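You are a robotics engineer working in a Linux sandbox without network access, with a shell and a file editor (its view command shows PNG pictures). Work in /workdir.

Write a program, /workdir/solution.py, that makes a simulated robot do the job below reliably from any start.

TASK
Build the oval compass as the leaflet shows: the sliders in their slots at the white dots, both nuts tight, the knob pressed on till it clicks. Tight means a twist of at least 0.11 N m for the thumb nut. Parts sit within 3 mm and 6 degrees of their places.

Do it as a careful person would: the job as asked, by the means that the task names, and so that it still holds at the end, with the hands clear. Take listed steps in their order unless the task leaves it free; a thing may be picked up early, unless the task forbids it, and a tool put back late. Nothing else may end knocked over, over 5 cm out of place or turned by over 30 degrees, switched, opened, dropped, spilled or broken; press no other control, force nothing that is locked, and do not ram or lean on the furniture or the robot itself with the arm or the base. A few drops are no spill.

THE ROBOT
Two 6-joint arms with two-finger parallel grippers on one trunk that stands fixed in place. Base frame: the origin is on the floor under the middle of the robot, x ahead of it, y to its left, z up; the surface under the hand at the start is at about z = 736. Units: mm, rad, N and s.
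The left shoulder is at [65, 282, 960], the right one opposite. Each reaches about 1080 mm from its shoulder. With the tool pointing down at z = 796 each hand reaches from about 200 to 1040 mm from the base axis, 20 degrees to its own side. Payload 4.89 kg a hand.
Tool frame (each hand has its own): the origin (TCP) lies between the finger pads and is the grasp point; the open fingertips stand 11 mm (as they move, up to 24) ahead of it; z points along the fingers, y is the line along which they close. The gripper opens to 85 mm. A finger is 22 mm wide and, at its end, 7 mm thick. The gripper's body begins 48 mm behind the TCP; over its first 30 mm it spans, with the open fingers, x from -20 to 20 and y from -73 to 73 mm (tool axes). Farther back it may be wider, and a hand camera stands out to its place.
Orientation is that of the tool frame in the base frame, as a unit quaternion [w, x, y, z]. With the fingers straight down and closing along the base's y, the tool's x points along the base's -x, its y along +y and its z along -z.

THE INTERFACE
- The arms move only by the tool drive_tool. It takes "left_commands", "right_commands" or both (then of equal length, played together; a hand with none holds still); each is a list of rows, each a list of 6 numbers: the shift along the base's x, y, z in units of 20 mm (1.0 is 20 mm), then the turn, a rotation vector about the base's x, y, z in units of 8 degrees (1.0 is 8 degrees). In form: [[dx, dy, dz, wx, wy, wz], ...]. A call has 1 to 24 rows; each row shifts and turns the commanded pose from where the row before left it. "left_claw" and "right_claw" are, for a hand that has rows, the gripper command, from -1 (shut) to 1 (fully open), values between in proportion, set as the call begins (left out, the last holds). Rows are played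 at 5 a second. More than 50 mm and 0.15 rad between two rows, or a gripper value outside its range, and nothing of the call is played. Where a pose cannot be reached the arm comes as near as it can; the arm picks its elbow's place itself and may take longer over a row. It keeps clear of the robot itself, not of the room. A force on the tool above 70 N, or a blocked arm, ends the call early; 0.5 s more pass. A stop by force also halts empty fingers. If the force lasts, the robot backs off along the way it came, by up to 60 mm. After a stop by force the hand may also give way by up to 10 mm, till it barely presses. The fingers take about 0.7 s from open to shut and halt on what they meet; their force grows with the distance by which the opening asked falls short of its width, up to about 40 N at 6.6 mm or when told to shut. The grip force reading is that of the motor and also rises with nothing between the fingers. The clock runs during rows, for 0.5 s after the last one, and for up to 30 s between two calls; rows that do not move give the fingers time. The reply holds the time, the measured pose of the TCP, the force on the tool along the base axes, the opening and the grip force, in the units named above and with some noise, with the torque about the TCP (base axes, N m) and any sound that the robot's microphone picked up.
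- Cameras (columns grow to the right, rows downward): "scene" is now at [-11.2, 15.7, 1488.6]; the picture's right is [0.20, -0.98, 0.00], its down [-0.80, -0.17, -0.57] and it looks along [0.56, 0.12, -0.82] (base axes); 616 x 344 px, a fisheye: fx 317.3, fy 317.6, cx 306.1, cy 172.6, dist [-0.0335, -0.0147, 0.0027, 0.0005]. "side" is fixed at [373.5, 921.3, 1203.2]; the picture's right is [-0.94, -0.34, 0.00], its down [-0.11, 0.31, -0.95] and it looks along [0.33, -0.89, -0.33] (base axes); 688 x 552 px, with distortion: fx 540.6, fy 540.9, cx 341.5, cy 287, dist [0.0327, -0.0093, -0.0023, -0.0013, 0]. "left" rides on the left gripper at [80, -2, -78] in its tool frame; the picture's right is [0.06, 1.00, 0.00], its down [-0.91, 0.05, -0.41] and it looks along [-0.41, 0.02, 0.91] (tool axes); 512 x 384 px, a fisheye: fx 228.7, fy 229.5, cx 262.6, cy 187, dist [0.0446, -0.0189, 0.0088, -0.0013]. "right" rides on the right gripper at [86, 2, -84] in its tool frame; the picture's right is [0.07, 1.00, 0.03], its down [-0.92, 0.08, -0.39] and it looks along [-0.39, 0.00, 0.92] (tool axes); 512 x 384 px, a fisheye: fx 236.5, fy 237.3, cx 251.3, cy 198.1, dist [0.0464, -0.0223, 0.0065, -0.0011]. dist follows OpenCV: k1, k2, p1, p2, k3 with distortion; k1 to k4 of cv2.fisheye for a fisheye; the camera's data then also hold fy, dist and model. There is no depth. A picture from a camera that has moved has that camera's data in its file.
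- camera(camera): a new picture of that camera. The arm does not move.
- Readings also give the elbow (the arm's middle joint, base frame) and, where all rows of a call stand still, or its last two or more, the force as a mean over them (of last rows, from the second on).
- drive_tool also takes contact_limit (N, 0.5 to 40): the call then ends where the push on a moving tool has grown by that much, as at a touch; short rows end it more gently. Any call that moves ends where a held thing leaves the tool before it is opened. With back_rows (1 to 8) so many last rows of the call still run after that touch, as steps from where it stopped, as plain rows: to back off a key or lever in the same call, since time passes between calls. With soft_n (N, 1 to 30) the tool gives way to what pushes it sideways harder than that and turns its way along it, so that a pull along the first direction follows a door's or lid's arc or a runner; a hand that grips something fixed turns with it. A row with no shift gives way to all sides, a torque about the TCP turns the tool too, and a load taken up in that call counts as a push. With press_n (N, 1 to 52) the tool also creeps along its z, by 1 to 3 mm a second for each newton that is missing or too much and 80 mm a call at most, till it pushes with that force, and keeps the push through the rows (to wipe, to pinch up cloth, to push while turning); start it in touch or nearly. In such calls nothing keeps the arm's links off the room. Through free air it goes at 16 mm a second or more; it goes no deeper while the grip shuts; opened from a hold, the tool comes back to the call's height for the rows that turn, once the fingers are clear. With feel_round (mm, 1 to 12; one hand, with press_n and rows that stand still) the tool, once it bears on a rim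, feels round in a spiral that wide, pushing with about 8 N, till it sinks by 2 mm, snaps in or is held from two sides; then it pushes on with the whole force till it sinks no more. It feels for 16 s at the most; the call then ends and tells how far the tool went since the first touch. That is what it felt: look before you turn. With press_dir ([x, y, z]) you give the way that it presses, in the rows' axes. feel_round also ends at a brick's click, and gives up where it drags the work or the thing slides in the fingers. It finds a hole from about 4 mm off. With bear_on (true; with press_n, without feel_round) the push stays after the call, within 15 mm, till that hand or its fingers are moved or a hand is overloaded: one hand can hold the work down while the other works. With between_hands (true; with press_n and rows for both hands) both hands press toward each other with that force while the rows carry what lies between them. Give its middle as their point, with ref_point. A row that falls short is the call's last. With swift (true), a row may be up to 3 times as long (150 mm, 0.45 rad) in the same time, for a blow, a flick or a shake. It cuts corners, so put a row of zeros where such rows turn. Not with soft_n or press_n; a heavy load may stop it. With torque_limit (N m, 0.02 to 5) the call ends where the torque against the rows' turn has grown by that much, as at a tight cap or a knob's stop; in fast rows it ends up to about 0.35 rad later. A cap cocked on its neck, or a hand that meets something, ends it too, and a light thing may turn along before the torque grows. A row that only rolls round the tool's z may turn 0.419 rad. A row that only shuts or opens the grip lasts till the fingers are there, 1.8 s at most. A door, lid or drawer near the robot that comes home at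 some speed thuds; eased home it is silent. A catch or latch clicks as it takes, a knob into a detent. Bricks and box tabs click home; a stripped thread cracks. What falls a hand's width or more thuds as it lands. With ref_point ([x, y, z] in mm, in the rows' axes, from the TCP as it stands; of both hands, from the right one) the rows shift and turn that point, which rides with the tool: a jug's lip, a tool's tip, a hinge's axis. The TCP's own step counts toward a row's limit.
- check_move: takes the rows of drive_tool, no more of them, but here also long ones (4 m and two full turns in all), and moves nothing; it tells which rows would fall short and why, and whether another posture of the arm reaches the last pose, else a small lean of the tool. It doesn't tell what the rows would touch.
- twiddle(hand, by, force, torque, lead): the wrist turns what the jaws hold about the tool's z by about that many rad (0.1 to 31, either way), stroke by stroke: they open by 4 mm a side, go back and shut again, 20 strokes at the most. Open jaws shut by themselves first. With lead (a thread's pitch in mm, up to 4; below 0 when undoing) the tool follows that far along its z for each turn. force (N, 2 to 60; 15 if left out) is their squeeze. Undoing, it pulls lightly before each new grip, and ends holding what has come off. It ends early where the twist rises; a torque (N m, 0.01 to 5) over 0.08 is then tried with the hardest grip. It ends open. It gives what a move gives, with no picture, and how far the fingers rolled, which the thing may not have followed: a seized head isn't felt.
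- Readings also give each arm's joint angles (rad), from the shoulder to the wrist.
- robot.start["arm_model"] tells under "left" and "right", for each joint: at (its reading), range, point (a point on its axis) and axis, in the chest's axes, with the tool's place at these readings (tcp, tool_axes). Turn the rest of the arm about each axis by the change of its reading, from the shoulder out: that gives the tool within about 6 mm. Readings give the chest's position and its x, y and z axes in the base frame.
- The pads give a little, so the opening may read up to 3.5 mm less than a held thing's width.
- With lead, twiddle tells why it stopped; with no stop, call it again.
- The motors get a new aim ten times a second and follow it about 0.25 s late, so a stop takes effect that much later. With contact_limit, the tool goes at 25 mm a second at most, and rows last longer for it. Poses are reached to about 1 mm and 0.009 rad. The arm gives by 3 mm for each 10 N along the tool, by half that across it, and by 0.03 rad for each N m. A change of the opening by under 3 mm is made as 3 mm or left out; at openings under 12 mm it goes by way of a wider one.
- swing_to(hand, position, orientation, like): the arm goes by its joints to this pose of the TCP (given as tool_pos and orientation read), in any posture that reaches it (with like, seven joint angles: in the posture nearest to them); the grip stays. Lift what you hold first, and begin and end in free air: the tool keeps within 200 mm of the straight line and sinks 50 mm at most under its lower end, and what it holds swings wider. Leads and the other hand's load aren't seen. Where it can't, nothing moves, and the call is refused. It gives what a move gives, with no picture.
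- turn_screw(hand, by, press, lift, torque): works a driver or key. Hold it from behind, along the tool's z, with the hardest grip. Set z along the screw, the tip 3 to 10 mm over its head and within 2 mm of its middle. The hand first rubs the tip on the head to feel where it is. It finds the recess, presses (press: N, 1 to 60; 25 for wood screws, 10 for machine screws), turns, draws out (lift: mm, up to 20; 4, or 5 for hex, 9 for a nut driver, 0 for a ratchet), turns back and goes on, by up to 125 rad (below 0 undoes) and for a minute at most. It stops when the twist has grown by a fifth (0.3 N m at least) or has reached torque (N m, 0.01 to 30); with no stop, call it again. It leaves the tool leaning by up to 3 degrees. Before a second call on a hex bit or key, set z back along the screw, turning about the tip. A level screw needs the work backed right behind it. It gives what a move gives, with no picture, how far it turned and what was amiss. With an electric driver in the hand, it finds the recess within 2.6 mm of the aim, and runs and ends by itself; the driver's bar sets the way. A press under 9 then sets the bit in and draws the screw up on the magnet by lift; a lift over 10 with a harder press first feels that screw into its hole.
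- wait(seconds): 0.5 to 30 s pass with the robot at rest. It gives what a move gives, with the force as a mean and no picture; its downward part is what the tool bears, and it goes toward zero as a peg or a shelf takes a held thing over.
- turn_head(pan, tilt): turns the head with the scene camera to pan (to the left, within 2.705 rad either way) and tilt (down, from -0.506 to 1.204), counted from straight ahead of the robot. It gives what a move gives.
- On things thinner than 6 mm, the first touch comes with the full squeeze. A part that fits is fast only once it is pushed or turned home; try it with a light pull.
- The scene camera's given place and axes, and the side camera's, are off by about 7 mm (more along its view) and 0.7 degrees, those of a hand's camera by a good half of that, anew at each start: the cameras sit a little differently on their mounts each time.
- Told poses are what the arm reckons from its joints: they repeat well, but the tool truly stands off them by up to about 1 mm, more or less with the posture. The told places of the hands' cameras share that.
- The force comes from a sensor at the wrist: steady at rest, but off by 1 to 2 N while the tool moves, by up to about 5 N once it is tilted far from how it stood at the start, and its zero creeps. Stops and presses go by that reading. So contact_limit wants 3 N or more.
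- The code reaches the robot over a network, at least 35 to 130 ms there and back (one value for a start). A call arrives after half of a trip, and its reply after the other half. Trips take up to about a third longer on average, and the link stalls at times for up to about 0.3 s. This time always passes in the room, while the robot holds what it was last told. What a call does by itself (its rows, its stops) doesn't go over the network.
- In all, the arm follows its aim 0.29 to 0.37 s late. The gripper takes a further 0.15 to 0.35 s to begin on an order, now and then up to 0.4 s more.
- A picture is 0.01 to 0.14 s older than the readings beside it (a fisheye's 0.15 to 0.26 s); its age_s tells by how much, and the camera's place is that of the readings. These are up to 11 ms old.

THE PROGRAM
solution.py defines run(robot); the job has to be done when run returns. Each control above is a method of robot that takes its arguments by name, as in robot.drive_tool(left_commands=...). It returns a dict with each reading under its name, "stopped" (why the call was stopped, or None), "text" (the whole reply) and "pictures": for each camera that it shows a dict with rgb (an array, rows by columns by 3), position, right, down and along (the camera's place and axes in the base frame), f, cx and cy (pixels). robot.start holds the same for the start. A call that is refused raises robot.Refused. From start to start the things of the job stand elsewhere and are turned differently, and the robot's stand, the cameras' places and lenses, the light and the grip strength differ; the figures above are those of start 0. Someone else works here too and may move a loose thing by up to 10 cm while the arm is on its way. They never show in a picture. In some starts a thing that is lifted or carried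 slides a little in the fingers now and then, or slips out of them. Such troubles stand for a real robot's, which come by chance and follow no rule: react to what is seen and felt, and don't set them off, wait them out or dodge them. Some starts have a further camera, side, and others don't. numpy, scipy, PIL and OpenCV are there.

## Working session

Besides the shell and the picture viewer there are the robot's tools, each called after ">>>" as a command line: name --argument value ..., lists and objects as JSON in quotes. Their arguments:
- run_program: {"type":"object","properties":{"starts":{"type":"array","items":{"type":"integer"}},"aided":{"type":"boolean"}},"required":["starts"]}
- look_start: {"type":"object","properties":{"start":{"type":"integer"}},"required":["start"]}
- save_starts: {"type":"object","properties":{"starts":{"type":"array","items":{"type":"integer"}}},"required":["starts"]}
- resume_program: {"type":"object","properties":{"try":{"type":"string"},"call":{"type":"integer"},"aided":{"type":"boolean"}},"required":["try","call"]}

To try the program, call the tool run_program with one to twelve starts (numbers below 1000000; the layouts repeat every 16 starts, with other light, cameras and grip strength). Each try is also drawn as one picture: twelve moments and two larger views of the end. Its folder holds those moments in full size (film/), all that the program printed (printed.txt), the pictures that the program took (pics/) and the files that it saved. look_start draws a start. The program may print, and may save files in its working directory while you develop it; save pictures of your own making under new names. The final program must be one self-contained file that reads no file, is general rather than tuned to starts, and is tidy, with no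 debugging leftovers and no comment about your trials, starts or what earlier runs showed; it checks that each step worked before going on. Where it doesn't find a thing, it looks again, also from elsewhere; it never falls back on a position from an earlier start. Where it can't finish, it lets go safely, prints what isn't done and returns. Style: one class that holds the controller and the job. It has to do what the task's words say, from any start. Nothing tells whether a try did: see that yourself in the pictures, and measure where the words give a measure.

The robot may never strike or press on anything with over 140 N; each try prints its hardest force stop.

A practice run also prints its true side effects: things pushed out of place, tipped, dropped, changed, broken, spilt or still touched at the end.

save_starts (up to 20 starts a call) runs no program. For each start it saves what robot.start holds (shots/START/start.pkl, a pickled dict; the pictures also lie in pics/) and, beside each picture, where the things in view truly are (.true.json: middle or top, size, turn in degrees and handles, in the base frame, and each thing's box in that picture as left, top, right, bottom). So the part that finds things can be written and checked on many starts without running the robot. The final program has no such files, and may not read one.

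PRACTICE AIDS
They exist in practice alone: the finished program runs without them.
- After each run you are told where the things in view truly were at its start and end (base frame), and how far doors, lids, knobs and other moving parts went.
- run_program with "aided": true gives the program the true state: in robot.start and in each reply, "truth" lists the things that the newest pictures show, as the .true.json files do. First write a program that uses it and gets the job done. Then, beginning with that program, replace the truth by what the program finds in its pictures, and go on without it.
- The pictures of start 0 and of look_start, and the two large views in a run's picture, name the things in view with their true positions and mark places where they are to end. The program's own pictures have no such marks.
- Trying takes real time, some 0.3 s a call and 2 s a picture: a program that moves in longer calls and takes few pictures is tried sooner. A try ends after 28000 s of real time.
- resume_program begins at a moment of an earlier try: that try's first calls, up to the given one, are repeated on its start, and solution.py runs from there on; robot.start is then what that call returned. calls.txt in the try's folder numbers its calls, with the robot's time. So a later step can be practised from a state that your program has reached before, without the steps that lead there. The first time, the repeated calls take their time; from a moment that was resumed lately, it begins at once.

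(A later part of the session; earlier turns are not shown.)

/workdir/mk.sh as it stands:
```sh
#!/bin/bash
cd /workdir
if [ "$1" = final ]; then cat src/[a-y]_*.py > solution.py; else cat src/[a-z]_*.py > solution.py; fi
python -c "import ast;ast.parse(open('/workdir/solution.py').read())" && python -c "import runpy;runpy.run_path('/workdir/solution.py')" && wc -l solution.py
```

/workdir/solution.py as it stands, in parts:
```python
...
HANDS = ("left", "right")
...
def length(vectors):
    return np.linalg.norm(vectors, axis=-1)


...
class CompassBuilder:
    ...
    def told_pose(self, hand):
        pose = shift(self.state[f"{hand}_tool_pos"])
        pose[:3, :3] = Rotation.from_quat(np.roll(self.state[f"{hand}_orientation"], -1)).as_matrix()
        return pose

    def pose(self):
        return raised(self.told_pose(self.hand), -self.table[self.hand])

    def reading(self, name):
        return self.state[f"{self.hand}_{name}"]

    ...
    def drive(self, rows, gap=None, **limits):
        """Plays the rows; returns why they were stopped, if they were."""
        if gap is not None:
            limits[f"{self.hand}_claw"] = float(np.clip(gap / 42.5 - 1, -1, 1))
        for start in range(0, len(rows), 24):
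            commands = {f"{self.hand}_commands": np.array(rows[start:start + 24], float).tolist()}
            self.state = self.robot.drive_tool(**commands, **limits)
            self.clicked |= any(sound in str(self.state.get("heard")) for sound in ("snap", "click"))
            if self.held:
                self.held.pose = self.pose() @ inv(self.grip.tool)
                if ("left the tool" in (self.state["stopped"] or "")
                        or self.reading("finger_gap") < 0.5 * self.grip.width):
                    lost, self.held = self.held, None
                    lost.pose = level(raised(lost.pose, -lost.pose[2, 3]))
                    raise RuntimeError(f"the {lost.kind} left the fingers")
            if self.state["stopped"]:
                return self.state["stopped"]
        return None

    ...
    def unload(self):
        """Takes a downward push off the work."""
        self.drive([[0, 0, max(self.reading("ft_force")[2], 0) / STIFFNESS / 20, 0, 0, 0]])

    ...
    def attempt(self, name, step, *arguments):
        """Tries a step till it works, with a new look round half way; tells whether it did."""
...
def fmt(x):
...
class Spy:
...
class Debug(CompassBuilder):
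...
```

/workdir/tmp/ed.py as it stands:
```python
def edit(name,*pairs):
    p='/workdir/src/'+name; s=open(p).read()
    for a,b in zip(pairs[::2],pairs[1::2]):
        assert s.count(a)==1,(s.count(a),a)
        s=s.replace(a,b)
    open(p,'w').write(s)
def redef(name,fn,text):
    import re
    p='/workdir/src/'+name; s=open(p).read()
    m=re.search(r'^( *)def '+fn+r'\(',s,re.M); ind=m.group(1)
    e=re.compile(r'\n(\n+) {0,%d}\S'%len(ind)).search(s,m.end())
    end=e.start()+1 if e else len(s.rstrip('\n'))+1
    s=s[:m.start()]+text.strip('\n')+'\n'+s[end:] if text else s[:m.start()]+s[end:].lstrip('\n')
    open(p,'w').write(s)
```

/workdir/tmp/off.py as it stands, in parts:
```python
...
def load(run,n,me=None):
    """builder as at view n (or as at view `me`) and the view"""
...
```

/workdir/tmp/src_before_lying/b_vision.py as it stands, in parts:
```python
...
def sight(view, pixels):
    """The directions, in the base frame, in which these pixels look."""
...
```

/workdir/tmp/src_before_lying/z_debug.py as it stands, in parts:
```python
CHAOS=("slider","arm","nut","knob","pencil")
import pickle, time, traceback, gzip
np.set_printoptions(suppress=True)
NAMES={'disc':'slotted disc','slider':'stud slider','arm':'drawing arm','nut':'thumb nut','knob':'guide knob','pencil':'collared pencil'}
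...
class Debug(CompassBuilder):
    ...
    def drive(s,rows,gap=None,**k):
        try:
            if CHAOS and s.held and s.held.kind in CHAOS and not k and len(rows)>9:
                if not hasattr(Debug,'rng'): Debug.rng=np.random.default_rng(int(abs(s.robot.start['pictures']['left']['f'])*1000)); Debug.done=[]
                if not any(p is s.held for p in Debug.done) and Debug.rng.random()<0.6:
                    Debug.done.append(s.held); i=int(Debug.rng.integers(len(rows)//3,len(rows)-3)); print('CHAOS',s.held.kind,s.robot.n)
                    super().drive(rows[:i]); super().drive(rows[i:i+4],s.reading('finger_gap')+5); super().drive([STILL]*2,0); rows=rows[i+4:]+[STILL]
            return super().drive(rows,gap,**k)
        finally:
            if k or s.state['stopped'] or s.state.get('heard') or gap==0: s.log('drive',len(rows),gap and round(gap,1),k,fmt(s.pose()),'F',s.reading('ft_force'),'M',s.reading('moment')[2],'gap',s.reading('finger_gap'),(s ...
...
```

```bash
cd /workdir && cat > tmp/mkres.sh <<'EE'
#!/bin/bash
# mkres.sh run:view ...  < body (python using b); picks the state whose tool pose matches
cd /workdir; ./mk.sh >/dev/null
cat >> solution.py <<EOT

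def run(robot):
    global CHAOS
    CHAOS=()
    ds=[pickle.load(gzip.open('/workdir/runs/%s/v%03d.pkl'%(x.split(':')[0],int(x.split(':')[1])))) for x in "$*".split()]
    d=min(ds,key=lambda d:sum(length(np.subtract(d['state'][h+'_tool_pos'],robot.start[h+'_tool_pos'])) for h in HANDS))
    b=Debug.__new__(Debug); vars(b).update(d['me'])
    b.heights=b.heights.astype(np.float32); b.robot=Spy(robot); b.state=robot.start
    def S(t=''): print(t,fmt(b.pose()),b.reading('ft_force'),b.reading('moment'),b.reading('finger_gap'),(b.state['stopped'] or '')[:200],b.state.get('heard') or '')
EOT
sed 's/^/    /' >> solution.py
EE
chmod +x tmp/mkres.sh; tmp/mkres.sh 030_start202:40 030_start203:56 030_start200:43 <<'E'
for i in (0,1):
    if not b.sliders[i].seated: print(b.attempt('s',b.fit_slider,i)); break
E
grep "snap v56 " runs/030_start203/log.txt
```

```text
201   408   snap v56 right <[643.6 205.2 137.5] h-147.8 t165.5>
```

>>> resume_program --try "030_start200" --call 132 --aided true

```text
start 200: the program ran to its end; ended at 349 s after 36 calls; force stops 0; side effects: none; picture: runs/031_start200/film.png
truly, at the start (base frame, mm): slotted disc middle [846.0, 106.0, 743.0], turned -137.0 degrees; stud slider middle [869.0, -54.0, 750.0], turned 35.0 degrees; stud slider middle [699.0, -215.0, 750.0], turned 33.0 degrees; drawing arm middle [750.0, 104.0, 747.0], turned -77.0 degrees; collared pencil middle [928.0, -158.0, 790.0], turned -78.0 degrees; thumb nut middle [772.0, -56.0, 742.0], turned 144.0 degrees; thumb nut middle [802.0, -183.0, 742.0], turned -51.0 degrees; guide knob middle [588.0, 64.0, 744.0], turned 87.0 degrees; arm rest middle [813.0, 322.0, 743.0], turned -76.0 degrees; set case middle [649.0, -449.0, 740.0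], turned -84.0 degrees; stem cap middle [724.0, 450.0, 762.0], turned -131.0 degrees; set case middle [662.0, -549.0, 740.0], turned -95.0 degrees; stem cap middle [691.0, 479.0, 762.0], turned -131.0 degrees; stem cap middle [748.0, 477.0, 762.0], turned -131.0 degrees; stem cap middle [715.0, 506.0, 762.0], turned -131.0 degrees; peg block middle [731.0, 491.0, 747.0], turned -131.0 degrees
truly, at the end (base frame, mm): slotted disc middle [581.0, -125.0, 743.0], turned -136.0 degrees; stud slider middle [869.0, -54.0, 750.0], turned 35.0 degrees; stud slider middle [552.0, -96.0, 758.0], turned -45.0 degrees; drawing arm middle [583.0, 121.0, 744.0], turned -89.0 degrees; collared pencil middle [928.0, -158.0, 790.0], turned -78.0 degrees; thumb nut middle [772.0, -56.0, 742.0], turned 144.0 degrees; thumb nut middle [802.0, -183.0, 742.0], turned -51.0 degrees; guide knob middle [564.0, 64.0, 744.0], turned -177.0 degrees; pencil holder middle [928.0, -158.0, 754.0], turned -78.0 degrees; stem cap middle [691.0, 479.0, 762.0], turned -131.0 degrees; stem cap middle [715.0, 506.0, 762.0], turned -131.0 degrees; stem cap middle [738.0, 533.0, 762.0], turned -131.0 degrees; stem cap middle [724.0, 450.0, 762.0], turned -131.0 degrees; set case middle [649.0, -449.0, 740.0], turned -84.0 degrees; peg block middle [731.0, 491.0, 747.0], turned -131.0 degrees; stem cap middle [748.0, 477.0, 762.0], turned -131.0 degrees
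True
```

>>> resume_program --try "030_start202" --call 105 --aided true

```text
start 202: the program ran to its end; ended at 312 s after 41 calls; force stops 0; side effects: none; picture: runs/032_start202/film.png
truly, at the start (base frame, mm): slotted disc middle [820.0, 2.0, 750.0], turned -106.0 degrees; stud slider middle [758.0, -121.0, 756.0], turned -167.0 degrees; stud slider middle [757.0, -229.0, 756.0], turned -90.0 degrees; drawing arm middle [775.0, 212.0, 750.0], turned 152.0 degrees; collared pencil middle [834.0, -122.0, 793.0], turned -103.0 degrees; thumb nut middle [572.0, -34.0, 749.0], turned 83.0 degrees; thumb nut middle [655.0, -34.0, 749.0], turned 163.0 degrees; guide knob middle [636.0, -85.0, 751.0], turned -173.0 degrees; set case middle [640.0, -447.0, 747.0], turned -93.0 degrees; lead tube middle [802.0, 419.0, 780.0], turned -74.0 degrees; arm rest middle [855.0, 332.0, 751.0], turned -69.0 degrees; lead tube middle [842.0, 430.0, 780.0], turned -74.0 degrees; lead tube middle [791.0, 460.0, 780.0], turned -74.0 degrees; stem cap middle [710.0, 477.0, 769.0], turned -92.0 degrees; stem cap middle [666.0, 478.0, 769.0], turned -92.0 degrees; set case middle [591.0, -562.0, 747.0], turned -86.0 degrees
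truly, at the end (base frame, mm): slotted disc middle [704.0, 52.0, 750.0], turned -106.0 degrees; stud slider middle [668.0, 63.0, 763.0], turned -16.0 degrees; stud slider middle [757.0, -229.0, 756.0], turned -90.0 degrees; drawing arm middle [775.0, 212.0, 750.0], turned 152.0 degrees; collared pencil middle [834.0, -122.0, 793.0], turned -103.0 degrees; thumb nut middle [572.0, -34.0, 749.0], turned 83.0 degrees; thumb nut middle [655.0, -34.0, 749.0], turned 163.0 degrees; guide knob middle [636.0, -85.0, 751.0], turned -173.0 degrees; pencil holder middle [834.0, -122.0, 759.0], turned -103.0 degrees; arm rest middle [855.0, 332.0, 751.0], turned -69.0 degrees; leaflet middle [1057.0, 14.0, 878.0], turned -98.0 degrees; stem cap middle [668.0, 550.0, 769.0], turned -92.0 degrees; stem cap middle [667.0, 514.0, 769.0], turned -92.0 degrees; stem cap middle [666.0, 478.0, 769.0], turned -92.0 degrees; lead tube middle [802.0, 419.0, 780.0], turned -74.0 degrees; peg block middle [689.0, 513.0, 754.0], turned -92.0 degrees
True
```

```bash
cd /workdir && cat > tmp/e.py <<'E'
exec(open('/workdir/tmp/ed.py').read())
edit('z_debug.py','not k and len(rows)>9:','not k and len(rows)>5:',
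'''                if not any(p is s.held for p in Debug.done) and Debug.rng.random()<0.6:
                    Debug.done.append(s.held); i=int(Debug.rng.integers(len(rows)//3,len(rows)-3)); print''',
'''                xy=s.held.pose[:2,3]+20*np.cumsum(np.array(rows)[:,:2],0)
                ok=[j for j in range(1,len(rows)-3) if length(xy[j]-s.disc.pose[:2,3])<OVER and length(xy[j]-xy[0])>3]
                if ok and not any(p is s.held for p in Debug.done) and Debug.rng.random()<0.5:
                    Debug.done.append(s.held); i=int(Debug.rng.choice(ok)); print''',
'import pickle, time','OVER=85\nimport pickle, time')
E
python tmp/e.py; ./mk.sh
```

```text
1813 solution.py
```

>>> run_program --starts '[209,210,211,212,213,214,217,218]' --aided true

```text
start 209: the program ran to its end; ended at 517 s after 241 calls; force stops 0; side effects: none; picture: runs/033_start209/film.png
truly, at the start (base frame, mm): slotted disc middle [811.0, 299.0, 745.0], turned 167.0 degrees; stud slider middle [670.0, 244.0, 751.0], turned 150.0 degrees; stud slider middle [674.0, -80.0, 751.0], turned 0.0 degrees; drawing arm middle [611.0, 103.0, 745.0], turned -84.0 degrees; collared pencil middle [931.0, 15.0, 791.0], turned -58.0 degrees; thumb nut middle [730.0, 70.0, 744.0], turned -17.0 degrees; thumb nut middle [898.0, 117.0, 744.0], turned 171.0 degrees; guide knob middle [787.0, 79.0, 746.0], turned -45.0 degrees; arm rest middle [683.0, 425.0, 745.0], turned -53.0 degrees; stem cap middle [666.0, 545.0, 763.0], turned -84.0 degrees; stem cap middle [622.0, 541.0, 763.0], turned -84.0 degrees; lead tube middle [798.0, 561.0, 776.0], turned -42.0 degrees; stem cap middle [662.0, 581.0, 763.0], turned -84.0 degrees; lead tube middle [764.0, 591.0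, 776.0], turned -42.0 degrees; stem cap middle [618.0, 576.0, 763.0], turned -84.0 degrees; set case middle [702.0, -337.0, 741.0], turned -87.0 degrees
truly, at the end (base frame, mm): slotted disc middle [629.0, 150.0, 745.0], turned 167.0 degrees; stud slider middle [638.0, 190.0, 759.0], turned -102.0 degrees; stud slider middle [699.0, 75.0, 742.0], turned 19.0 degrees; drawing arm middle [530.0, -25.0, 745.0], turned -30.0 degrees; collared pencil middle [931.0, 15.0, 791.0], turned -58.0 degrees; thumb nut middle [732.0, 70.0, 744.0], turned -17.0 degrees; thumb nut middle [898.0, 117.0, 744.0], turned 171.0 degrees; guide knob middle [787.0, 79.0, 746.0], turned -45.0 degrees; stem cap middle [622.0, 541.0, 763.0], turned -84.0 degrees; stem cap middle [618.0, 576.0, 763.0], turned -84.0 degrees; stem cap middle [615.0, 612.0, 763.0], turned -84.0 degrees; stem cap middle [666.0, 545.0, 763.0], turned -84.0 degrees; stem cap middle [662.0, 581.0, 763.0], turned -84.0 degrees; peg block middle [640.0, 579.0, 748.0], turned -84.0 degrees; stem cap middle [658.0, 617.0, 763.0], turned -84.0 degrees; arm rest middle [683.0, 425.0, 745.0], turned -53.0 degrees
CHAOS slider 121
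first slider: the slider left the fingers
CHAOS slider 169
second slider: the slider left the fingers
second slider: the fingers met something on their way to the slider
second slider: the fingers met something on their way to the slider
second slider: the fingers met something on their way to the slider
second slider: the fingers met something on their way to the slider
second slider: the fingers met something on their way to the slider
second slider: the fingers met something on their way to the slider
Not done: second slider, arm, first nut, second nut, knob, pencil
views 72 real 376 cpu 26

start 210: the program ran to its end; ended at 608 s after 294 calls; force stops 0; side effects: none; picture: runs/033_start210/film.png
truly, at the start (base frame, mm): slotted disc middle [912.0, 114.0, 755.0], turned -94.0 degrees; stud slider middle [769.0, -45.0, 761.0], turned 61.0 degrees; stud slider middle [711.0, -157.0, 761.0], turned 137.0 degrees; drawing arm middle [662.0, 82.0, 755.0], turned -150.0 degrees; collared pencil middle [1048.0, -105.0, 802.0], turned -90.0 degrees; thumb nut middle [807.0, -86.0, 754.0], turned 167.0 degrees; thumb nut middle [902.0, -179.0, 754.0], turned -63.0 degrees; guide knob middle [788.0, 30.0, 756.0], turned 55.0 degrees; set case middle [726.0, -456.0, 751.0], turned -100.0 degrees; set case middle [740.0, -563.0, 751.0], turned -93.0 degrees; case lid middle [936.0, -458.0, 754.0], turned -90.0 degrees
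truly, at the end (base frame, mm): slotted disc middle [648.0, 139.0, 755.0], turned -62.0 degrees; stud slider middle [611.0, 119.0, 770.0], turned 29.0 degrees; stud slider middle [687.0, 87.0, 761.0], turned -64.0 degrees; drawing arm middle [601.0, -16.0, 755.0], turned 166.0 degrees; collared pencil middle [1048.0, -105.0, 802.0], turned -90.0 degrees; thumb nut middle [807.0, -86.0, 754.0], turned 167.0 degrees; thumb nut middle [902.0, -179.0, 754.0], turned -63.0 degrees; guide knob middle [635.0, -176.0, 759.0], turned 109.0 degrees; stem cap middle [750.0, 479.0, 773.0], turned -56.0 degrees; set case middle [726.0, -456.0, 751.0], turned -100.0 degrees; set case middle [740.0, -563.0, 751.0], turned -93.0 degrees; stem cap middle [770.0, 449.0, 773.0], turned -56.0 degrees; stem cap middle [790.0, 419.0, 773.0], turned -56.0 degrees; peg block middle [788.0, 461.0, 758.0], turned -56.0 degrees; stem cap middle [807.0, 473.0, 773.0], turned -56.0 degrees
disc: the arm left the fingers
disc: the knob left the fingers
CHAOS slider 143
second slider: the slider left the fingers
second slider: the fingers met something on their way to the slider
second slider: the fingers met something on their way to the slider
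second slider: the fingers met something on their way to the slider
second slider: the slider is not in its slot
second slider: the jaws did not close on the slider
second slider: no hand can take the slider as it lies
Not done: second slider, arm, first nut, second nut, knob, pencil
views 100 real 469 cpu 48

start 211: the program ran to its end; ended at 1203 s after 605 calls; force stops 0; side effects: none; picture: runs/033_start211/film.png
truly, at the start (base frame, mm): slotted disc middle [802.0, 49.0, 755.0], turned -11.0 degrees; stud slider middle [557.0, -118.0, 761.0], turned 166.0 degrees; stud slider middle [733.0, -264.0, 761.0], turned 156.0 degrees; drawing arm middle [802.0, 256.0, 755.0], turned -27.0 degrees; collared pencil middle [916.0, -240.0, 798.0], turned -104.0 degrees; thumb nut middle [834.0, -201.0, 754.0], turned 91.0 degrees; thumb nut middle [710.0, -307.0, 754.0], turned -65.0 degrees; guide knob middle [576.0, -285.0, 756.0], turned -22.0 degrees; stem cap middle [723.0, 363.0, 774.0], turned -74.0 degrees; arm rest middle [841.0, 175.0, 757.0], turned -107.0 degrees; stem cap middle [714.0, 397.0, 774.0], turned -74.0 degrees; stem cap middle [766.0, 375.0, 774.0], turned -74.0 degrees; peg block middle [735.0, 403.0, 759.0], turned -74.0 degrees; stem cap middle [704.0, 432.0, 774.0], turned -74.0 degrees; stem cap middle [756.0, 409.0, 774.0], turned -74.0 degrees; set case middle [677.0, -559.0, 752.0], turned -105.0 degrees
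truly, at the end (base frame, mm): slotted disc middle [706.0, 2.0, 755.0], turned -10.0 degrees; stud slider middle [699.0, -36.0, 769.0], turned -100.0 degrees; stud slider middle [734.0, -4.0, 769.0], turned 169.0 degrees; drawing arm middle [750.0, 11.0, 771.0], turned 43.0 degrees; collared pencil middle [916.0, -240.0, 798.0], turned -104.0 degrees; thumb nut middle [674.0, -147.0, 759.0], turned -120.0 degrees; thumb nut middle [710.0, -307.0, 754.0], turned -65.0 degrees; guide knob middle [576.0, -285.0, 756.0], turned -22.0 degrees; set case middle [677.0, -559.0, 752.0], turned -105.0 degrees; stem cap middle [704.0, 432.0, 774.0], turned -74.0 degrees; set case middle [678.0, -662.0, 752.0], turned -92.0 degrees; stem cap middle [714.0, 397.0, 774.0], turned -74.0 degrees; stem cap middle [746.0, 444.0, 774.0], turned -74.0 degrees; stem cap middle [723.0, 363.0, 774.0], turned -74.0 degrees; peg block middle [735.0, 403.0, 759.0], turned -74.0 degrees; stem cap middle [756.0, 409.0, 774.0], turned -74.0 degrees
CHAOS slider 100
first slider: the slider left the fingers
first slider: the jaws did not close on the slider
CHAOS nut 209
first nut: the nut left the fingers
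first nut: the nut does not come to stand where it can be taken
first nut: the nut does not come to stand where it can be taken
first nut: the nut does not come to stand where it can be taken
first nut: the nut does not come to stand where it can be taken
first nut: the nut does not come to stand where it can be taken
first nut: the nut does not come to stand where it can be taken
Not done: first nut, second nut, knob, pencil
views 129 real 860 cpu 48

start 212: the program ran to its end; ended at 486 s after 223 calls; force stops 0; side effects: none; picture: runs/033_start212/film.png
truly, at the start (base frame, mm): slotted disc middle [929.0, 183.0, 746.0], turned -69.0 degrees; stud slider middle [893.0, 20.0, 752.0], turned 40.0 degrees; stud slider middle [849.0, -106.0, 752.0], turned 139.0 degrees; drawing arm middle [738.0, 336.0, 753.0], turned -74.0 degrees; collared pencil middle [1024.0, -67.0, 787.0], turned -5.0 degrees; thumb nut middle [797.0, 109.0, 745.0], turned -39.0 degrees; thumb nut middle [827.0, 16.0, 745.0], turned -56.0 degrees; guide knob middle [886.0, -51.0, 747.0], turned 83.0 degrees; arm rest middle [793.0, 417.0, 747.0], turned -62.0 degrees; set case middle [807.0, -383.0, 743.0], turned -90.0 degrees; lead tube middle [958.0, 496.0, 777.0], turned -149.0 degrees; set case middle [808.0, -470.0, 743.0], turned -90.0 degrees; stem cap middle [830.0, 595.0, 765.0], turned -31.0 degrees; lead tube middle [936.0, 532.0, 777.0], turned -149.0 degrees; stem cap middle [799.0, 613.0, 765.0], turned -31.0 degrees; stem cap middle [768.0, 631.0, 765.0], turned -31.0 degrees
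truly, at the end (base frame, mm): slotted disc middle [683.0, 100.0, 746.0], turned -69.0 degrees; stud slider middle [731.0, 144.0, 751.0], turned 38.0 degrees; stud slider middle [849.0, -106.0, 752.0], turned 139.0 degrees; drawing arm middle [738.0, 336.0, 753.0], turned -74.0 degrees; collared pencil middle [1024.0, -67.0, 787.0], turned -5.0 degrees; thumb nut middle [755.0, -50.0, 745.0], turned -55.0 degrees; thumb nut middle [827.0, 16.0, 745.0], turned -56.0 degrees; guide knob middle [886.0, -51.0, 747.0], turned 83.0 degrees; stem cap middle [768.0, 631.0, 765.0], turned -31.0 degrees; stem cap middle [799.0, 613.0, 765.0], turned -31.0 degrees; stem cap middle [791.0, 669.0, 765.0], turned -31.0 degrees; set case middle [808.0, -470.0, 743.0], turned -90.0 degrees; arm rest middle [793.0, 417.0, 747.0], turned -62.0 degrees
CHAOS slider 125
first slider: the slider left the fingers
first slider: the fingers met something on their way to the slider
first slider: the fingers met something on their way to the slider
first slider: the fingers met something on their way to the slider
first slider: the fingers met something on their way to the slider
first slider: the fingers met something on their way to the slider
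first slider: the jaws did not close on the slider
Not done: first slider, second slider, arm, first nut, second nut, knob, pencil
views 73 real 363 cpu 38

start 213: the program ran to its end; ended at 1332 s after 646 calls; force stops 0; side effects: none; picture: runs/033_start213/film.png
truly, at the start (base frame, mm): slotted disc middle [708.0, 170.0, 747.0], turned 75.0 degrees; stud slider middle [675.0, -106.0, 754.0], turned 128.0 degrees; stud slider middle [536.0, -68.0, 754.0], turned -170.0 degrees; drawing arm middle [892.0, 179.0, 748.0], turned -90.0 degrees; collared pencil middle [844.0, -90.0, 791.0], turned -107.0 degrees; thumb nut middle [852.0, 47.0, 746.0], turned 0.0 degrees; thumb nut middle [708.0, -32.0, 746.0], turned -162.0 degrees; guide knob middle [865.0, -1.0, 748.0], turned 77.0 degrees; stem cap middle [626.0, 458.0, 767.0], turned -40.0 degrees; stem cap middle [598.0, 481.0, 767.0], turned -40.0 degrees; stem cap middle [654.0, 492.0, 767.0], turned -40.0 degrees; stem cap middle [627.0, 515.0, 767.0], turned -40.0 degrees; stem cap middle [571.0, 505.0, 767.0], turned -40.0 degrees; arm rest middle [744.0, 351.0, 748.0], turned -101.0 degrees; peg block middle [612.0, 498.0, 752.0], turned -40.0 degrees; stem cap middle [599.0, 538.0, 767.0], turned -40.0 degrees
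truly, at the end (base frame, mm): slotted disc middle [655.0, 124.0, 747.0], turned 76.0 degrees; stud slider middle [693.0, 114.0, 761.0], turned 166.0 degrees; stud slider middle [662.0, 153.0, 761.0], turned -103.0 degrees; drawing arm middle [648.0, 171.0, 764.0], turned 128.0 degrees; collared pencil middle [844.0, -90.0, 791.0], turned -107.0 degrees; thumb nut middle [774.0, 22.0, 752.0], turned -60.0 degrees; thumb nut middle [708.0, -32.0, 746.0], turned -162.0 degrees; guide knob middle [865.0, -1.0, 748.0], turned 77.0 degrees; stem cap middle [571.0, 505.0, 767.0], turned -40.0 degrees; stem cap middle [599.0, 538.0, 767.0], turned -40.0 degrees; stem cap middle [598.0, 481.0, 767.0], turned -40.0 degrees; stem cap middle [627.0, 515.0, 767.0], turned -40.0 degrees; stem cap middle [626.0, 458.0, 767.0], turned -40.0 degrees; peg block middle [612.0, 498.0, 752.0], turned -40.0 degrees; stem cap middle [654.0, 492.0, 767.0], turned -40.0 degrees; set case middle [698.0, -433.0, 745.0], turned -70.0 degrees
CHAOS slider 99
first slider: the slider left the fingers
CHAOS arm 157
arm: the arm left the fingers
arm: the arm left the fingers
CHAOS nut 245
first nut: the nut left the fingers
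first nut: the nut does not come to stand where it can be taken
first nut: the nut does not come to stand where it can be taken
first nut: the nut does not come to stand where it can be taken
first nut: the nut does not come to stand where it can be taken
first nut: the nut does not come to stand where it can be taken
first nut: the nut does not come to stand where it can be taken
Not done: first nut, second nut, knob, pencil
views 137 real 947 cpu 56

start 214: the program ran to its end; ended at 505 s after 240 calls; force stops 0; side effects: none; picture: runs/033_start214/film.png
truly, at the start (base frame, mm): slotted disc middle [811.0, 50.0, 755.0], turned -11.0 degrees; stud slider middle [571.0, -112.0, 761.0], turned 165.0 degrees; stud slider middle [629.0, -62.0, 761.0], turned -48.0 degrees; drawing arm middle [856.0, 54.0, 772.0], turned 7.0 degrees; collared pencil middle [866.0, -135.0, 803.0], turned -109.0 degrees; thumb nut middle [688.0, -79.0, 754.0], turned 180.0 degrees; thumb nut middle [711.0, -137.0, 754.0], turned 169.0 degrees; guide knob middle [700.0, 4.0, 756.0], turned -11.0 degrees; arm rest middle [777.0, 290.0, 755.0], turned -109.0 degrees; set case middle [680.0, -486.0, 751.0], turned -89.0 degrees; stem cap middle [642.0, 441.0, 773.0], turned -97.0 degrees; stem cap middle [598.0, 446.0, 773.0], turned -97.0 degrees; stem cap middle [646.0, 476.0, 773.0], turned -97.0 degrees; stem cap middle [603.0, 482.0, 773.0], turned -97.0 degrees; peg block middle [624.0, 479.0, 758.0], turned -97.0 degrees; stem cap middle [651.0, 512.0, 773.0], turned -97.0 degrees
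truly, at the end (base frame, mm): slotted disc middle [660.0, 72.0, 755.0], turned -9.0 degrees; stud slider middle [571.0, -112.0, 761.0], turned 165.0 degrees; stud slider middle [661.0, 8.0, 761.0], turned -101.0 degrees; drawing arm middle [630.0, 250.0, 755.0], turned -30.0 degrees; collared pencil middle [866.0, -135.0, 803.0], turned -109.0 degrees; thumb nut middle [688.0, -79.0, 754.0], turned 180.0 degrees; thumb nut middle [711.0, -137.0, 754.0], turned 169.0 degrees; guide knob middle [504.0, 0.0, 759.0], turned 14.0 degrees; peg block middle [624.0, 479.0, 758.0], turned -97.0 degrees; stem cap middle [642.0, 441.0, 773.0], turned -97.0 degrees; set case middle [682.0, -573.0, 751.0], turned -89.0 degrees; set case middle [680.0, -486.0, 751.0], turned -89.0 degrees; display stand middle [743.0, 721.0, 799.0], turned -79.0 degrees
CHAOS slider 126
first slider: the slider left the fingers
first slider: the jaws did not close on the slider
first slider: the jaws did not close on the slider
first slider: the jaws did not close on the slider
first slider: the jaws did not close on the slider
first slider: the jaws did not close on the slider
first slider: the fingers met something on their way to the slider
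Not done: first slider, second slider, arm, first nut, second nut, knob, pencil
views 71 real 395 cpu 46

start 217: the program ran to its end; ended at 895 s after 398 calls; force stops 0; side effects: none; picture: runs/033_start217/film.png
truly, at the start (base frame, mm): slotted disc middle [499.0, 215.0, 752.0], turned 152.0 degrees; stud slider middle [671.0, 161.0, 758.0], turned -10.0 degrees; stud slider middle [797.0, 106.0, 758.0], turned 165.0 degrees; drawing arm middle [852.0, 235.0, 753.0], turned -70.0 degrees; collared pencil middle [844.0, 54.0, 795.0], turned -71.0 degrees; thumb nut middle [524.0, 69.0, 751.0], turned -105.0 degrees; thumb nut middle [705.0, 3.0, 751.0], turned -104.0 degrees; guide knob middle [640.0, 218.0, 753.0], turned 5.0 degrees; set case middle [685.0, -339.0, 750.0], turned -84.0 degrees; arm rest middle [662.0, 413.0, 753.0], turned -82.0 degrees; stem cap middle [553.0, 575.0, 772.0], turned -88.0 degrees; stem cap middle [597.0, 577.0, 772.0], turned -88.0 degrees; set case middle [694.0, -426.0, 750.0], turned -84.0 degrees; case lid middle [866.0, -301.0, 752.0], turned -85.0 degrees; stem cap middle [552.0, 611.0, 772.0], turned -88.0 degrees; stem cap middle [596.0, 613.0, 772.0], turned -88.0 degrees
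truly, at the end (base frame, mm): slotted disc middle [529.0, 174.0, 752.0], turned 149.0 degrees; stud slider middle [549.0, 208.0, 766.0], turned 58.0 degrees; stud slider middle [505.0, 189.0, 766.0], turned 148.0 degrees; drawing arm middle [484.0, 182.0, 768.0], turned -159.0 degrees; collared pencil middle [844.0, 54.0, 795.0], turned -71.0 degrees; thumb nut middle [549.0, 208.0, 773.0], turned 83.0 degrees; thumb nut middle [448.0, 301.0, 757.0], turned 60.0 degrees; guide knob middle [640.0, 218.0, 753.0], turned 5.0 degrees; stem cap middle [553.0, 575.0, 772.0], turned -88.0 degrees; stem cap middle [552.0, 611.0, 772.0], turned -88.0 degrees; stem cap middle [551.0, 647.0, 772.0], turned -88.0 degrees; stem cap middle [597.0, 577.0, 772.0], turned -88.0 degrees; stem cap middle [596.0, 613.0, 772.0], turned -88.0 degrees; peg block middle [574.0, 612.0, 757.0], turned -88.0 degrees; stem cap middle [595.0, 649.0, 772.0], turned -88.0 degrees; arm rest middle [662.0, 413.0, 753.0], turned -82.0 degrees
CHAOS slider 97
first slider: the slider left the fingers
CHAOS slider 146
second slider: the slider left the fingers
CHAOS nut 212
first nut: the nut left the fingers
CHAOS nut 330
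second nut: the nut left the fingers
second nut: a move ended early: out of reach
second nut: a move ended early: out of reach
second nut: a move ended early: out of reach
second nut: a move ended early: out of reach
second nut: a move ended early: out of reach
second nut: a move ended early: out of reach
second nut: a move ended early: out of reach
Not done: second nut, knob, pencil
views 88 real 693 cpu 31

start 218: the program ran to its end; ended at 1231 s after 577 calls; force stops 0; side effects: none; picture: runs/033_start218/film.png
truly, at the start (base frame, mm): slotted disc middle [820.0, 2.0, 750.0], turned -106.0 degrees; stud slider middle [758.0, -121.0, 756.0], turned -167.0 degrees; stud slider middle [757.0, -229.0, 756.0], turned -90.0 degrees; drawing arm middle [775.0, 212.0, 750.0], turned 152.0 degrees; collared pencil middle [834.0, -122.0, 793.0], turned -103.0 degrees; thumb nut middle [572.0, -34.0, 749.0], turned 83.0 degrees; thumb nut middle [655.0, -34.0, 749.0], turned 163.0 degrees; guide knob middle [636.0, -85.0, 751.0], turned -173.0 degrees; lead tube middle [802.0, 419.0, 780.0], turned -74.0 degrees; stem cap middle [666.0, 478.0, 769.0], turned -92.0 degrees; stem cap middle [710.0, 477.0, 769.0], turned -92.0 degrees; arm rest middle [855.0, 332.0, 751.0], turned -69.0 degrees; lead tube middle [791.0, 460.0, 780.0], turned -74.0 degrees; set case middle [640.0, -447.0, 747.0], turned -93.0 degrees; lead tube middle [842.0, 430.0, 780.0], turned -74.0 degrees; stem cap middle [667.0, 514.0, 769.0], turned -92.0 degrees
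truly, at the end (base frame, mm): slotted disc middle [698.0, 56.0, 750.0], turned -113.0 degrees; stud slider middle [667.0, 70.0, 763.0], turned 157.0 degrees; stud slider middle [685.0, 26.0, 763.0], turned -113.0 degrees; drawing arm middle [692.0, 6.0, 766.0], turned -69.0 degrees; collared pencil middle [740.0, 5.0, 756.0], turned -44.0 degrees; thumb nut middle [685.0, 26.0, 771.0], turned 47.0 degrees; thumb nut middle [667.0, 70.0, 771.0], turned 82.0 degrees; guide knob middle [698.0, -9.0, 775.0], turned 43.0 degrees; set case middle [591.0, -562.0, 747.0], turned -86.0 degrees; stem cap middle [668.0, 550.0, 769.0], turned -92.0 degrees; stem cap middle [667.0, 514.0, 769.0], turned -92.0 degrees; stem cap middle [666.0, 478.0, 769.0], turned -92.0 degrees; set case middle [640.0, -447.0, 747.0], turned -93.0 degrees; peg block middle [689.0, 513.0, 754.0], turned -92.0 degrees; stem cap middle [712.0, 549.0, 769.0], turned -92.0 degrees; stem cap middle [711.0, 513.0, 769.0], turned -92.0 degrees
CHAOS slider 136
second slider: the slider left the fingers
CHAOS nut 193
first nut: the nut left the fingers
CHAOS nut 294
second nut: the nut left the fingers
knob: no hand can take the knob as it lies
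CHAOS knob 414
knob: the knob left the fingers
knob: no hand can take the knob as it lies
pencil: the pencil left the fingers
pencil: the pencil left the fingers
pencil: the fingers met something on their way to the pencil
pencil: the fingers met something on their way to the pencil
pencil: the fingers met something on their way to the pencil
pencil: the fingers met something on their way to the pencil
pencil: the fingers met something on their way to the pencil
Not done: pencil
views 127 real 980 cpu 48
```

```bash
cd /workdir && cat > tmp/lm <<'E'
#!/bin/bash
# compact log: measures, grips, failures
/workdir/tmp/lg $1 $2 $3 "fit |snap|sight_part|align|drive|probe|recover|fit_|see_disc|free_spot|stroke|best_work" 400 | grep -v "^ " | grep -v "grasp.*-> None" | sed -E 's/\((slider|nut|knob|pencil|arm), \(v/(v/; s/, \(sight.*\)\)\) ->/ ->/; s/choose_grip \(.*\) -> \(/grip (/; s/grasp \(.*RAISED/grasp:/; s/the fingers met something.*/MET/; s/the jaws did not.*/EMPTY/; s/true yaw/yaw/' | cut -c1-${4:-150}
E
chmod +x tmp/lm; echo 209; tmp/lm 033_start209 169 200; echo 210;  tmp/lm 033_start210 143 300; echo 212; tmp/lm 033_start212 125 230;  echo 214; tmp/lm 033_start214 126 190
```

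```text
209
178 372 measure (v52, v53) -> True slider <[695.1 88.4 9.] h18.8 t102.0> ERR [0.7 -0.3 0.1] yaw 19.0 tilt 102
178 372 grip (left, grip(lean 90 cost 43.9 direct False at [-0. -3.7 10.8])) 
180 380 grasp: MET
186 392 measure (v54, v55) -> True slider <[695.2 88.2 9.] h18.8 t102.0> ERR [0.8 -0.4 0.2] yaw 19.0 tilt 102
186 392 grip (left, grip(lean 90 cost 43.9 direct False at [-0. -3.7 10.8])) 
188 400 grasp: MET
210
153 320 measure (v47, v48) -> True slider <[607.4 177.3 8.4] h114.0 t0.0> ERR [-6.6 -4.7 7.9] yaw -67.0 tilt 108
153 320 grip (right, grip(lean 0 cost 0.0 direct True at [0. 0. 12.9])) 
159 334 see_held (v49) -> None slider <[622.6 173.7 42.3] h116.1 t0.4> ERR [-6.4 -6.4 7.8] yaw -61.0 tilt 108
163 344 insert (<[687.3 59.8 45.5] h-63.7 t180.0>, 8.44) -> True 
170 356 see_slider (v50, slider, <[30. 0. 8.] h0.0 t0.0>) -> True slider <[677.4 80.8 8.4] h-62.6 t0.0> ERR [-9.6 -5.2 8.9] yaw -64.0 tilt 102(0.39, 3
172 362 grasp: MET
172 362 nudge (slider, <[662.2 110.9 8.4] h-62.3 t0.0>, <[0. 0. 12.] h90.0 t0.0>, 6.00) RAISED MET
176 368 see_slider (v51, slider, <[30. 0. 8.] h0.0 t0.0>) -> True slider <[678.2 80.1 8.4] h-62.5 t0.0> ERR [-8.8 -5.9 8.9] yaw -64.0 tilt 102(0.39, 3
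178 373 grasp: MET
178 373 nudge (slider, <[662.5 110.7 8.4] h-62.3 t0.0>, <[0. 0. 12.] h90.0 t0.0>, 6.00) RAISED MET
197 408 survey () -> None 
199 414 see_slider (v60, slider, <[30. 0. 8.] h0.0 t0.0>) -> False slider <[679.6 80.1 8.4] h-62.5 t0.0> ERR [-7.4 -5.9 9.2] yaw -64.0 tilt 102(0.39, 
201 417 see_slider (v61, slider, <[30. 0. 8.] h0.0 t0.0>) -> True slider <[678.2 80.8 8.4] h-62.3 t0.0> ERR [-8.8 -5.2 9.2] yaw -64.0 tilt 102(0.39, 3
203 424 grasp: MET
203 424 nudge (slider, <[662.9 111.2 8.4] h-62.3 t0.0>, <[0. 0. 12.] h90.0 t0.0>, 6.00) RAISED MET
207 431 see_slider (v62, slider, <[30. 0. 8.] h0.0 t0.0>) -> False slider <[679.4 79.7 8.4] h-62.5 t0.0> ERR [-7.6 -7.3 9.2] yaw -64.0 tilt 102(0.39, 
209 433 see_slider (v63, slider, <[30. 0. 8.] h0.0 t0.0>) -> False slider <[679.2 81.5 8.4] h-62.4 t0.0> ERR [-7.8 -5.5 9.2] yaw -64.0 tilt 102(0.39, 
215 441 measure (v64, v65) -> False slider <[679.9 81.1 -0.] h128.5 t0.0> ERR [-7.1 -5.9 0.8] yaw -64.0 tilt 102
219 450 measure (v66, v67) -> False slider <[681.1 81.2 0.] h108.6 t0.0> ERR [-5.9 -5.8 0.8] yaw -64.0 tilt 102
223 458 measure (v68, v69) -> True slider <[680.8 83. 15.2] h116.4 t4.3> ERR [-5.9 -2.9 16.] yaw -64.0 tilt 102
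223 458 grip (left, grip(lean 0 cost 2.6 direct True at [0. 0. 12.9])) 
226 467 grasp: EMPTY
232 476 measure (v70, v71) -> False slider <[680.3 81.5 -0.] h112.7 t0.0> ERR [-6.7 -5.5 0.8] yaw -64.0 tilt 102
236 485 measure (v72, v73) -> False slider <[679.4 80.4 -0.] h114.2 t0.0> ERR [-7.6 -6.6 0.8] yaw -64.0 tilt 102
240 492 measure (v74, v75) -> False slider <[679.9 80.8 -0.] h112.4 t0.0> ERR [-7.1 -6.2 0.8] yaw -64.0 tilt 102
257 525 survey () -> None 
261 536 measure (v84, v85) -> False slider <[683. 71.2 14.8] h112.8 t90.0> ERR [-9.8 -1.9 0.2] yaw -64.0 tilt 102
265 542 measure (v86, v87) -> False slider <[683.3 70.6 14.8] h114.3 t90.0> ERR [-9.9 -2.7 0.2] yaw -64.0 tilt 102
269 550 measure (v88, v89) -> False slider <[683.2 71.2 14.8] h112.3 t90.0> ERR [-9.5 -1.9 0.2] yaw -64.0 tilt 102
286 584 survey () -> None 
290 597 measure (v98, v99) -> True slider <[1098.1 477.2 14.8] h-116.6 t90.0> ERR [423.5 398.6 0.5] yaw -64.0 tilt 102
290 597 choose_grip (slider, <[683.3 72.4 8.4] h-62.4 t0.0>) RAISED no hand can take the slider as it lies
212
134 284 measure (v43, v44) -> True slider <[739.2 134.1 15.5] h-141.6 t102.0> ERR [0.2 0.3 -0.2] yaw 38.0 tilt 102
134 284 grip (left, grip(lean 115 cost 169.7 direct False at [-0. -0. 19.5])) 
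136 292 grasp: MET
142 301 measure (v45, v46) -> True slider <[739.4 134. 15.5] h-141.8 t102.0> ERR [0.4 0.2 -0.2] yaw 38.0 tilt 102
142 301 grip (left, grip(lean 112 cost 168.0 direct False at [-0. -2.9 10.9])) 
144 308 grasp: MET
163 345 survey () -> None 
172 365 measure (v57, v58) -> True slider <[739.9 133.6 15.5] h-141.8 t102.0> ERR [0.9 -0.2 -0.1] yaw 38.0 tilt 102
172 365 grip (right, grip(lean 112 cost 168.0 direct False at [-0. -2.9 10.9])) 
174 374 grasp: MET
180 384 measure (v59, v60) -> True slider <[734.6 138.6 14.9] h-142.6 t0.0> ERR [3.6 -5.4 15.3] yaw 38.0 tilt 102
180 384 grip (left, grip(lean 0 cost 0.0 direct True at [0. 0. 10.5])) 
194 415 measure (v65, v66) -> True slider <[739. 134.1 15.5] h-142.0 t102.0> ERR [0. 0.3 -0.2] yaw 38.0 tilt 102
194 415 grip (left, grip(lean 112 cost 168.1 direct False at [-0. -2.9 10.9])) 
196 422 grasp: MET
202 431 measure (v67, v68) -> True slider <[739.4 134.1 15.5] h-142.1 t102.0> ERR [0.4 0.3 -0.2] yaw 38.0 tilt 102
202 431 grip (left, grip(lean 112 cost 168.0 direct False at [-0. -2.9 10.9])) 
204 438 grasp: MET
210 447 measure (v69, v70) -> True slider <[739.2 134. 15.5] h-141.7 t102.0> ERR [0.2 0.2 -0.2] yaw 38.0 tilt 102
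210 447 grip (right, grip(lean 115 cost 169.7 direct False at [-0. -0. 19.5])) 
216 465 measure (v71, v72) -> True slider <[735.3 137.5 13.8] h-141.6 t20.6> ERR [0.9 -3.3 13.4] yaw 38.0 tilt 102
216 465 grip (right, grip(lean 0 cost 17.0 direct False at [0. 0. 10.5])) 
219 476 grasp: EMPTY
214
139 282 measure (v45, v46) -> True slider <[650.8 14.8 14.9] h-11.8 t51.0> ERR [-3.6 -18.8 6.3] yaw -11.0 tilt 122
139 282 grip (right, grip(lean 30 cost 27.6 direct False at [-0. -3.4 16.5])) 
142 292 grasp: EMPTY
148 302 measure (v47, v48) -> True slider <[655.1 13.5 0.] h169.1 t0.0> ERR [2.1 -9.5 -2.9] yaw -11.0 tilt 122
148 302 grip (right, grip(lean 0 cost 2.7 direct True at [0. 0. 18.7])) 
151 313 grasp: EMPTY
170 349 survey () -> None 
174 361 measure (v57, v58) -> True slider <[650.7 15.6 17.1] h169.4 t0.0> ERR [-1.3 -8.4 13.7] yaw -11.0 tilt 122
174 361 grip (left, grip(lean 0 cost 0.0 direct True at [0. 0. 13.2])) 
177 371 grasp: EMPTY
183 380 measure (v59, v60) -> True slider <[651.7 20.2 16.9] h-8.9 t4.0> ERR [-2.3 -9. 13.4] yaw -9.0 tilt 122
183 380 grip (left, grip(lean 0 cost 1.4 direct True at [0. 0. 13.2])) 
186 391 grasp: EMPTY
```

```bash
cd /workdir && echo 211; tmp/lm 033_start211 209 262; echo 213;  tmp/lm 033_start213 245 290; echo 217; tmp/lm 033_start217 330 350;  echo 218; tmp/lm 033_start218 490 545
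```

```text
211
209 440 see_arm (v60) -> True arm <[747.5 9.1 15.8] h42.2 t0.5> ERR [-0.5 -0.9 0.5] yaw 42.0 tilt 1(0.33, 0.79)
209 440 see_held (v60) -> None nut <[741.9 -89.4 63.2] h-47.5 t0.2> ERR [-0.1 -0.3 0.4] yaw 38.0 tilt 0
212 447 insert (<[696.3 -37.2 57.7] h-152.8 t180.0>, 7.70) RAISED the nut left the fingers
218 456 measure (v61, v62) -> True nut <[703.2 -85.1 17.3] h3.2 t154.0> ERR [0.1 -0.1 0.8] yaw -104.0 tilt 154
218 456 grip (right, grip(lean 150 cost 93.5 direct False at [1.4 -0. 11.1])) 
226 478 put_down () -> None 
230 484 measure (v63, v64) -> True nut <[682.9 -144.6 11.9] h152.3 t90.0> ERR [0.1 -0.2 0.4] yaw -120.0 tilt 90
230 484 grip (right, grip(lean 90 cost 143.5 direct False at [3.9 -0. 8.7])) 
238 503 put_down () -> None 
242 509 measure (v65, v66) -> True nut <[679.8 -150.1 11.9] h-169.3 t90.0> ERR [0.1 -0.1 0.4] yaw -90.0 tilt 90
242 509 grip (right, grip(lean 90 cost 143.5 direct False at [3.9 -0. 8.7])) 
250 526 put_down () -> None 
254 532 measure (v67, v68) -> True nut <[680.3 -149.7 11.9] h-6.8 t90.0> ERR [-0.5 0.3 0.4] yaw -90.0 tilt 90
254 532 grip (right, grip(lean 90 cost 143.5 direct False at [3.9 -0. 8.7])) 
262 548 put_down () -> None 
213
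245 534 see_arm (v66) -> True arm <[648.9 170. 15.9] h128.1 t0.9> ERR [0.8 -0.9 0.3] yaw 128.0 tilt 1(0.75, 0.37)
245 534 see_held (v66) -> None nut <[746.8 153.7 61.6] h38.1 t0.3> ERR [-0.2 -0.3 1.6] yaw 95.0 tilt 1
248 541 insert (<[693.4 114.5 57.1] h158.1 t180.0>, 7.84) RAISED the nut left the fingers
254 550 measure (v67, v68) -> False nut <[720.6 114.4 -0.] h-150.3 t0.0> ERR [-0.4 -0.6 -13.] yaw 84.0 tilt 90
258 556 measure (v69, v70) -> True nut <[714.6 116.1 19.5] h-93.9 t89.7> ERR [0.5 0.4 -0.4] yaw 84.0 tilt 90
258 556 grip (left, grip(lean 90 cost 148.1 direct False at [4. 0. 8.8])) 
267 580 put_down () -> None 
271 588 measure (v71, v72) -> True nut <[780.1 24.6 12.1] h30.3 t90.0> ERR [0.1 0.2 0.2] yaw -60.0 tilt 90
271 588 grip (left, grip(lean 90 cost 143.5 direct False at [4. -0. 8.8])) 
279 609 put_down () -> None 
283 614 measure (v73, v74) -> True nut <[782.7 30.3 12.1] h-106.9 t90.0> ERR [0.8 -0.3 1.2] yaw -120.0 tilt 90
283 614 grip (left, grip(lean 90 cost 143.5 direct False at [4. -0. 8.8])) 
217
340 762 measure (v72, v73) -> True nut <[510.4 292.4 13.4] h-7.6 t180.0> ERR [0.4 -0.6 0.7] yaw 125.0 tilt 180
340 762 grip (right, grip(lean 150 cost 100.1 direct False at [-1.1 0. 6.6])) 
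348 782 put_down () -> None 
218
493 1045 measure (v103, v104) -> True pencil <[833.1 -123. 13.8] h-154.7 t0.0> ERR [-0.9 -1. -1.4] yaw -103.0 tilt 0
493 1045 grip (right, grip(lean 0 cost 0.0 direct True at [0. 0. 33.8])) 
504 1069 measure (v105, v106) -> True pencil <[805.9 0.1 -0.6] h-151.9 t69.2> ERR [-0.3 -0.9 -1.2] yaw -66.0 tilt 71
504 1069 grip (right, grip(lean 30 cost 27.4 direct True at [-4.1 0. 43.3])) 
515 1093 measure (v107, v108) -> True pencil <[770.1 35.9 11.5] h-93.6 t79.3> ERR [-0.2 -0.6 -0.2] yaw -18.0 tilt 79
515 1093 grip (right, grip(lean 38 cost 26.2 direct True at [2.5 -0. 47.2])) 
517 1099 grasp: MET
536 1136 survey () -> None 
540 1146 measure (v117, v118) -> True pencil <[765.1 37. 26.] h91.5 t96.2> ERR [-0.6 -0.8 4.8] yaw -19.0 tilt 80
540 1146 grip (left, grip(lean 46 cost 27.0 direct True at [2.3 0. 48.2])) 
542 1154 grasp: MET
```

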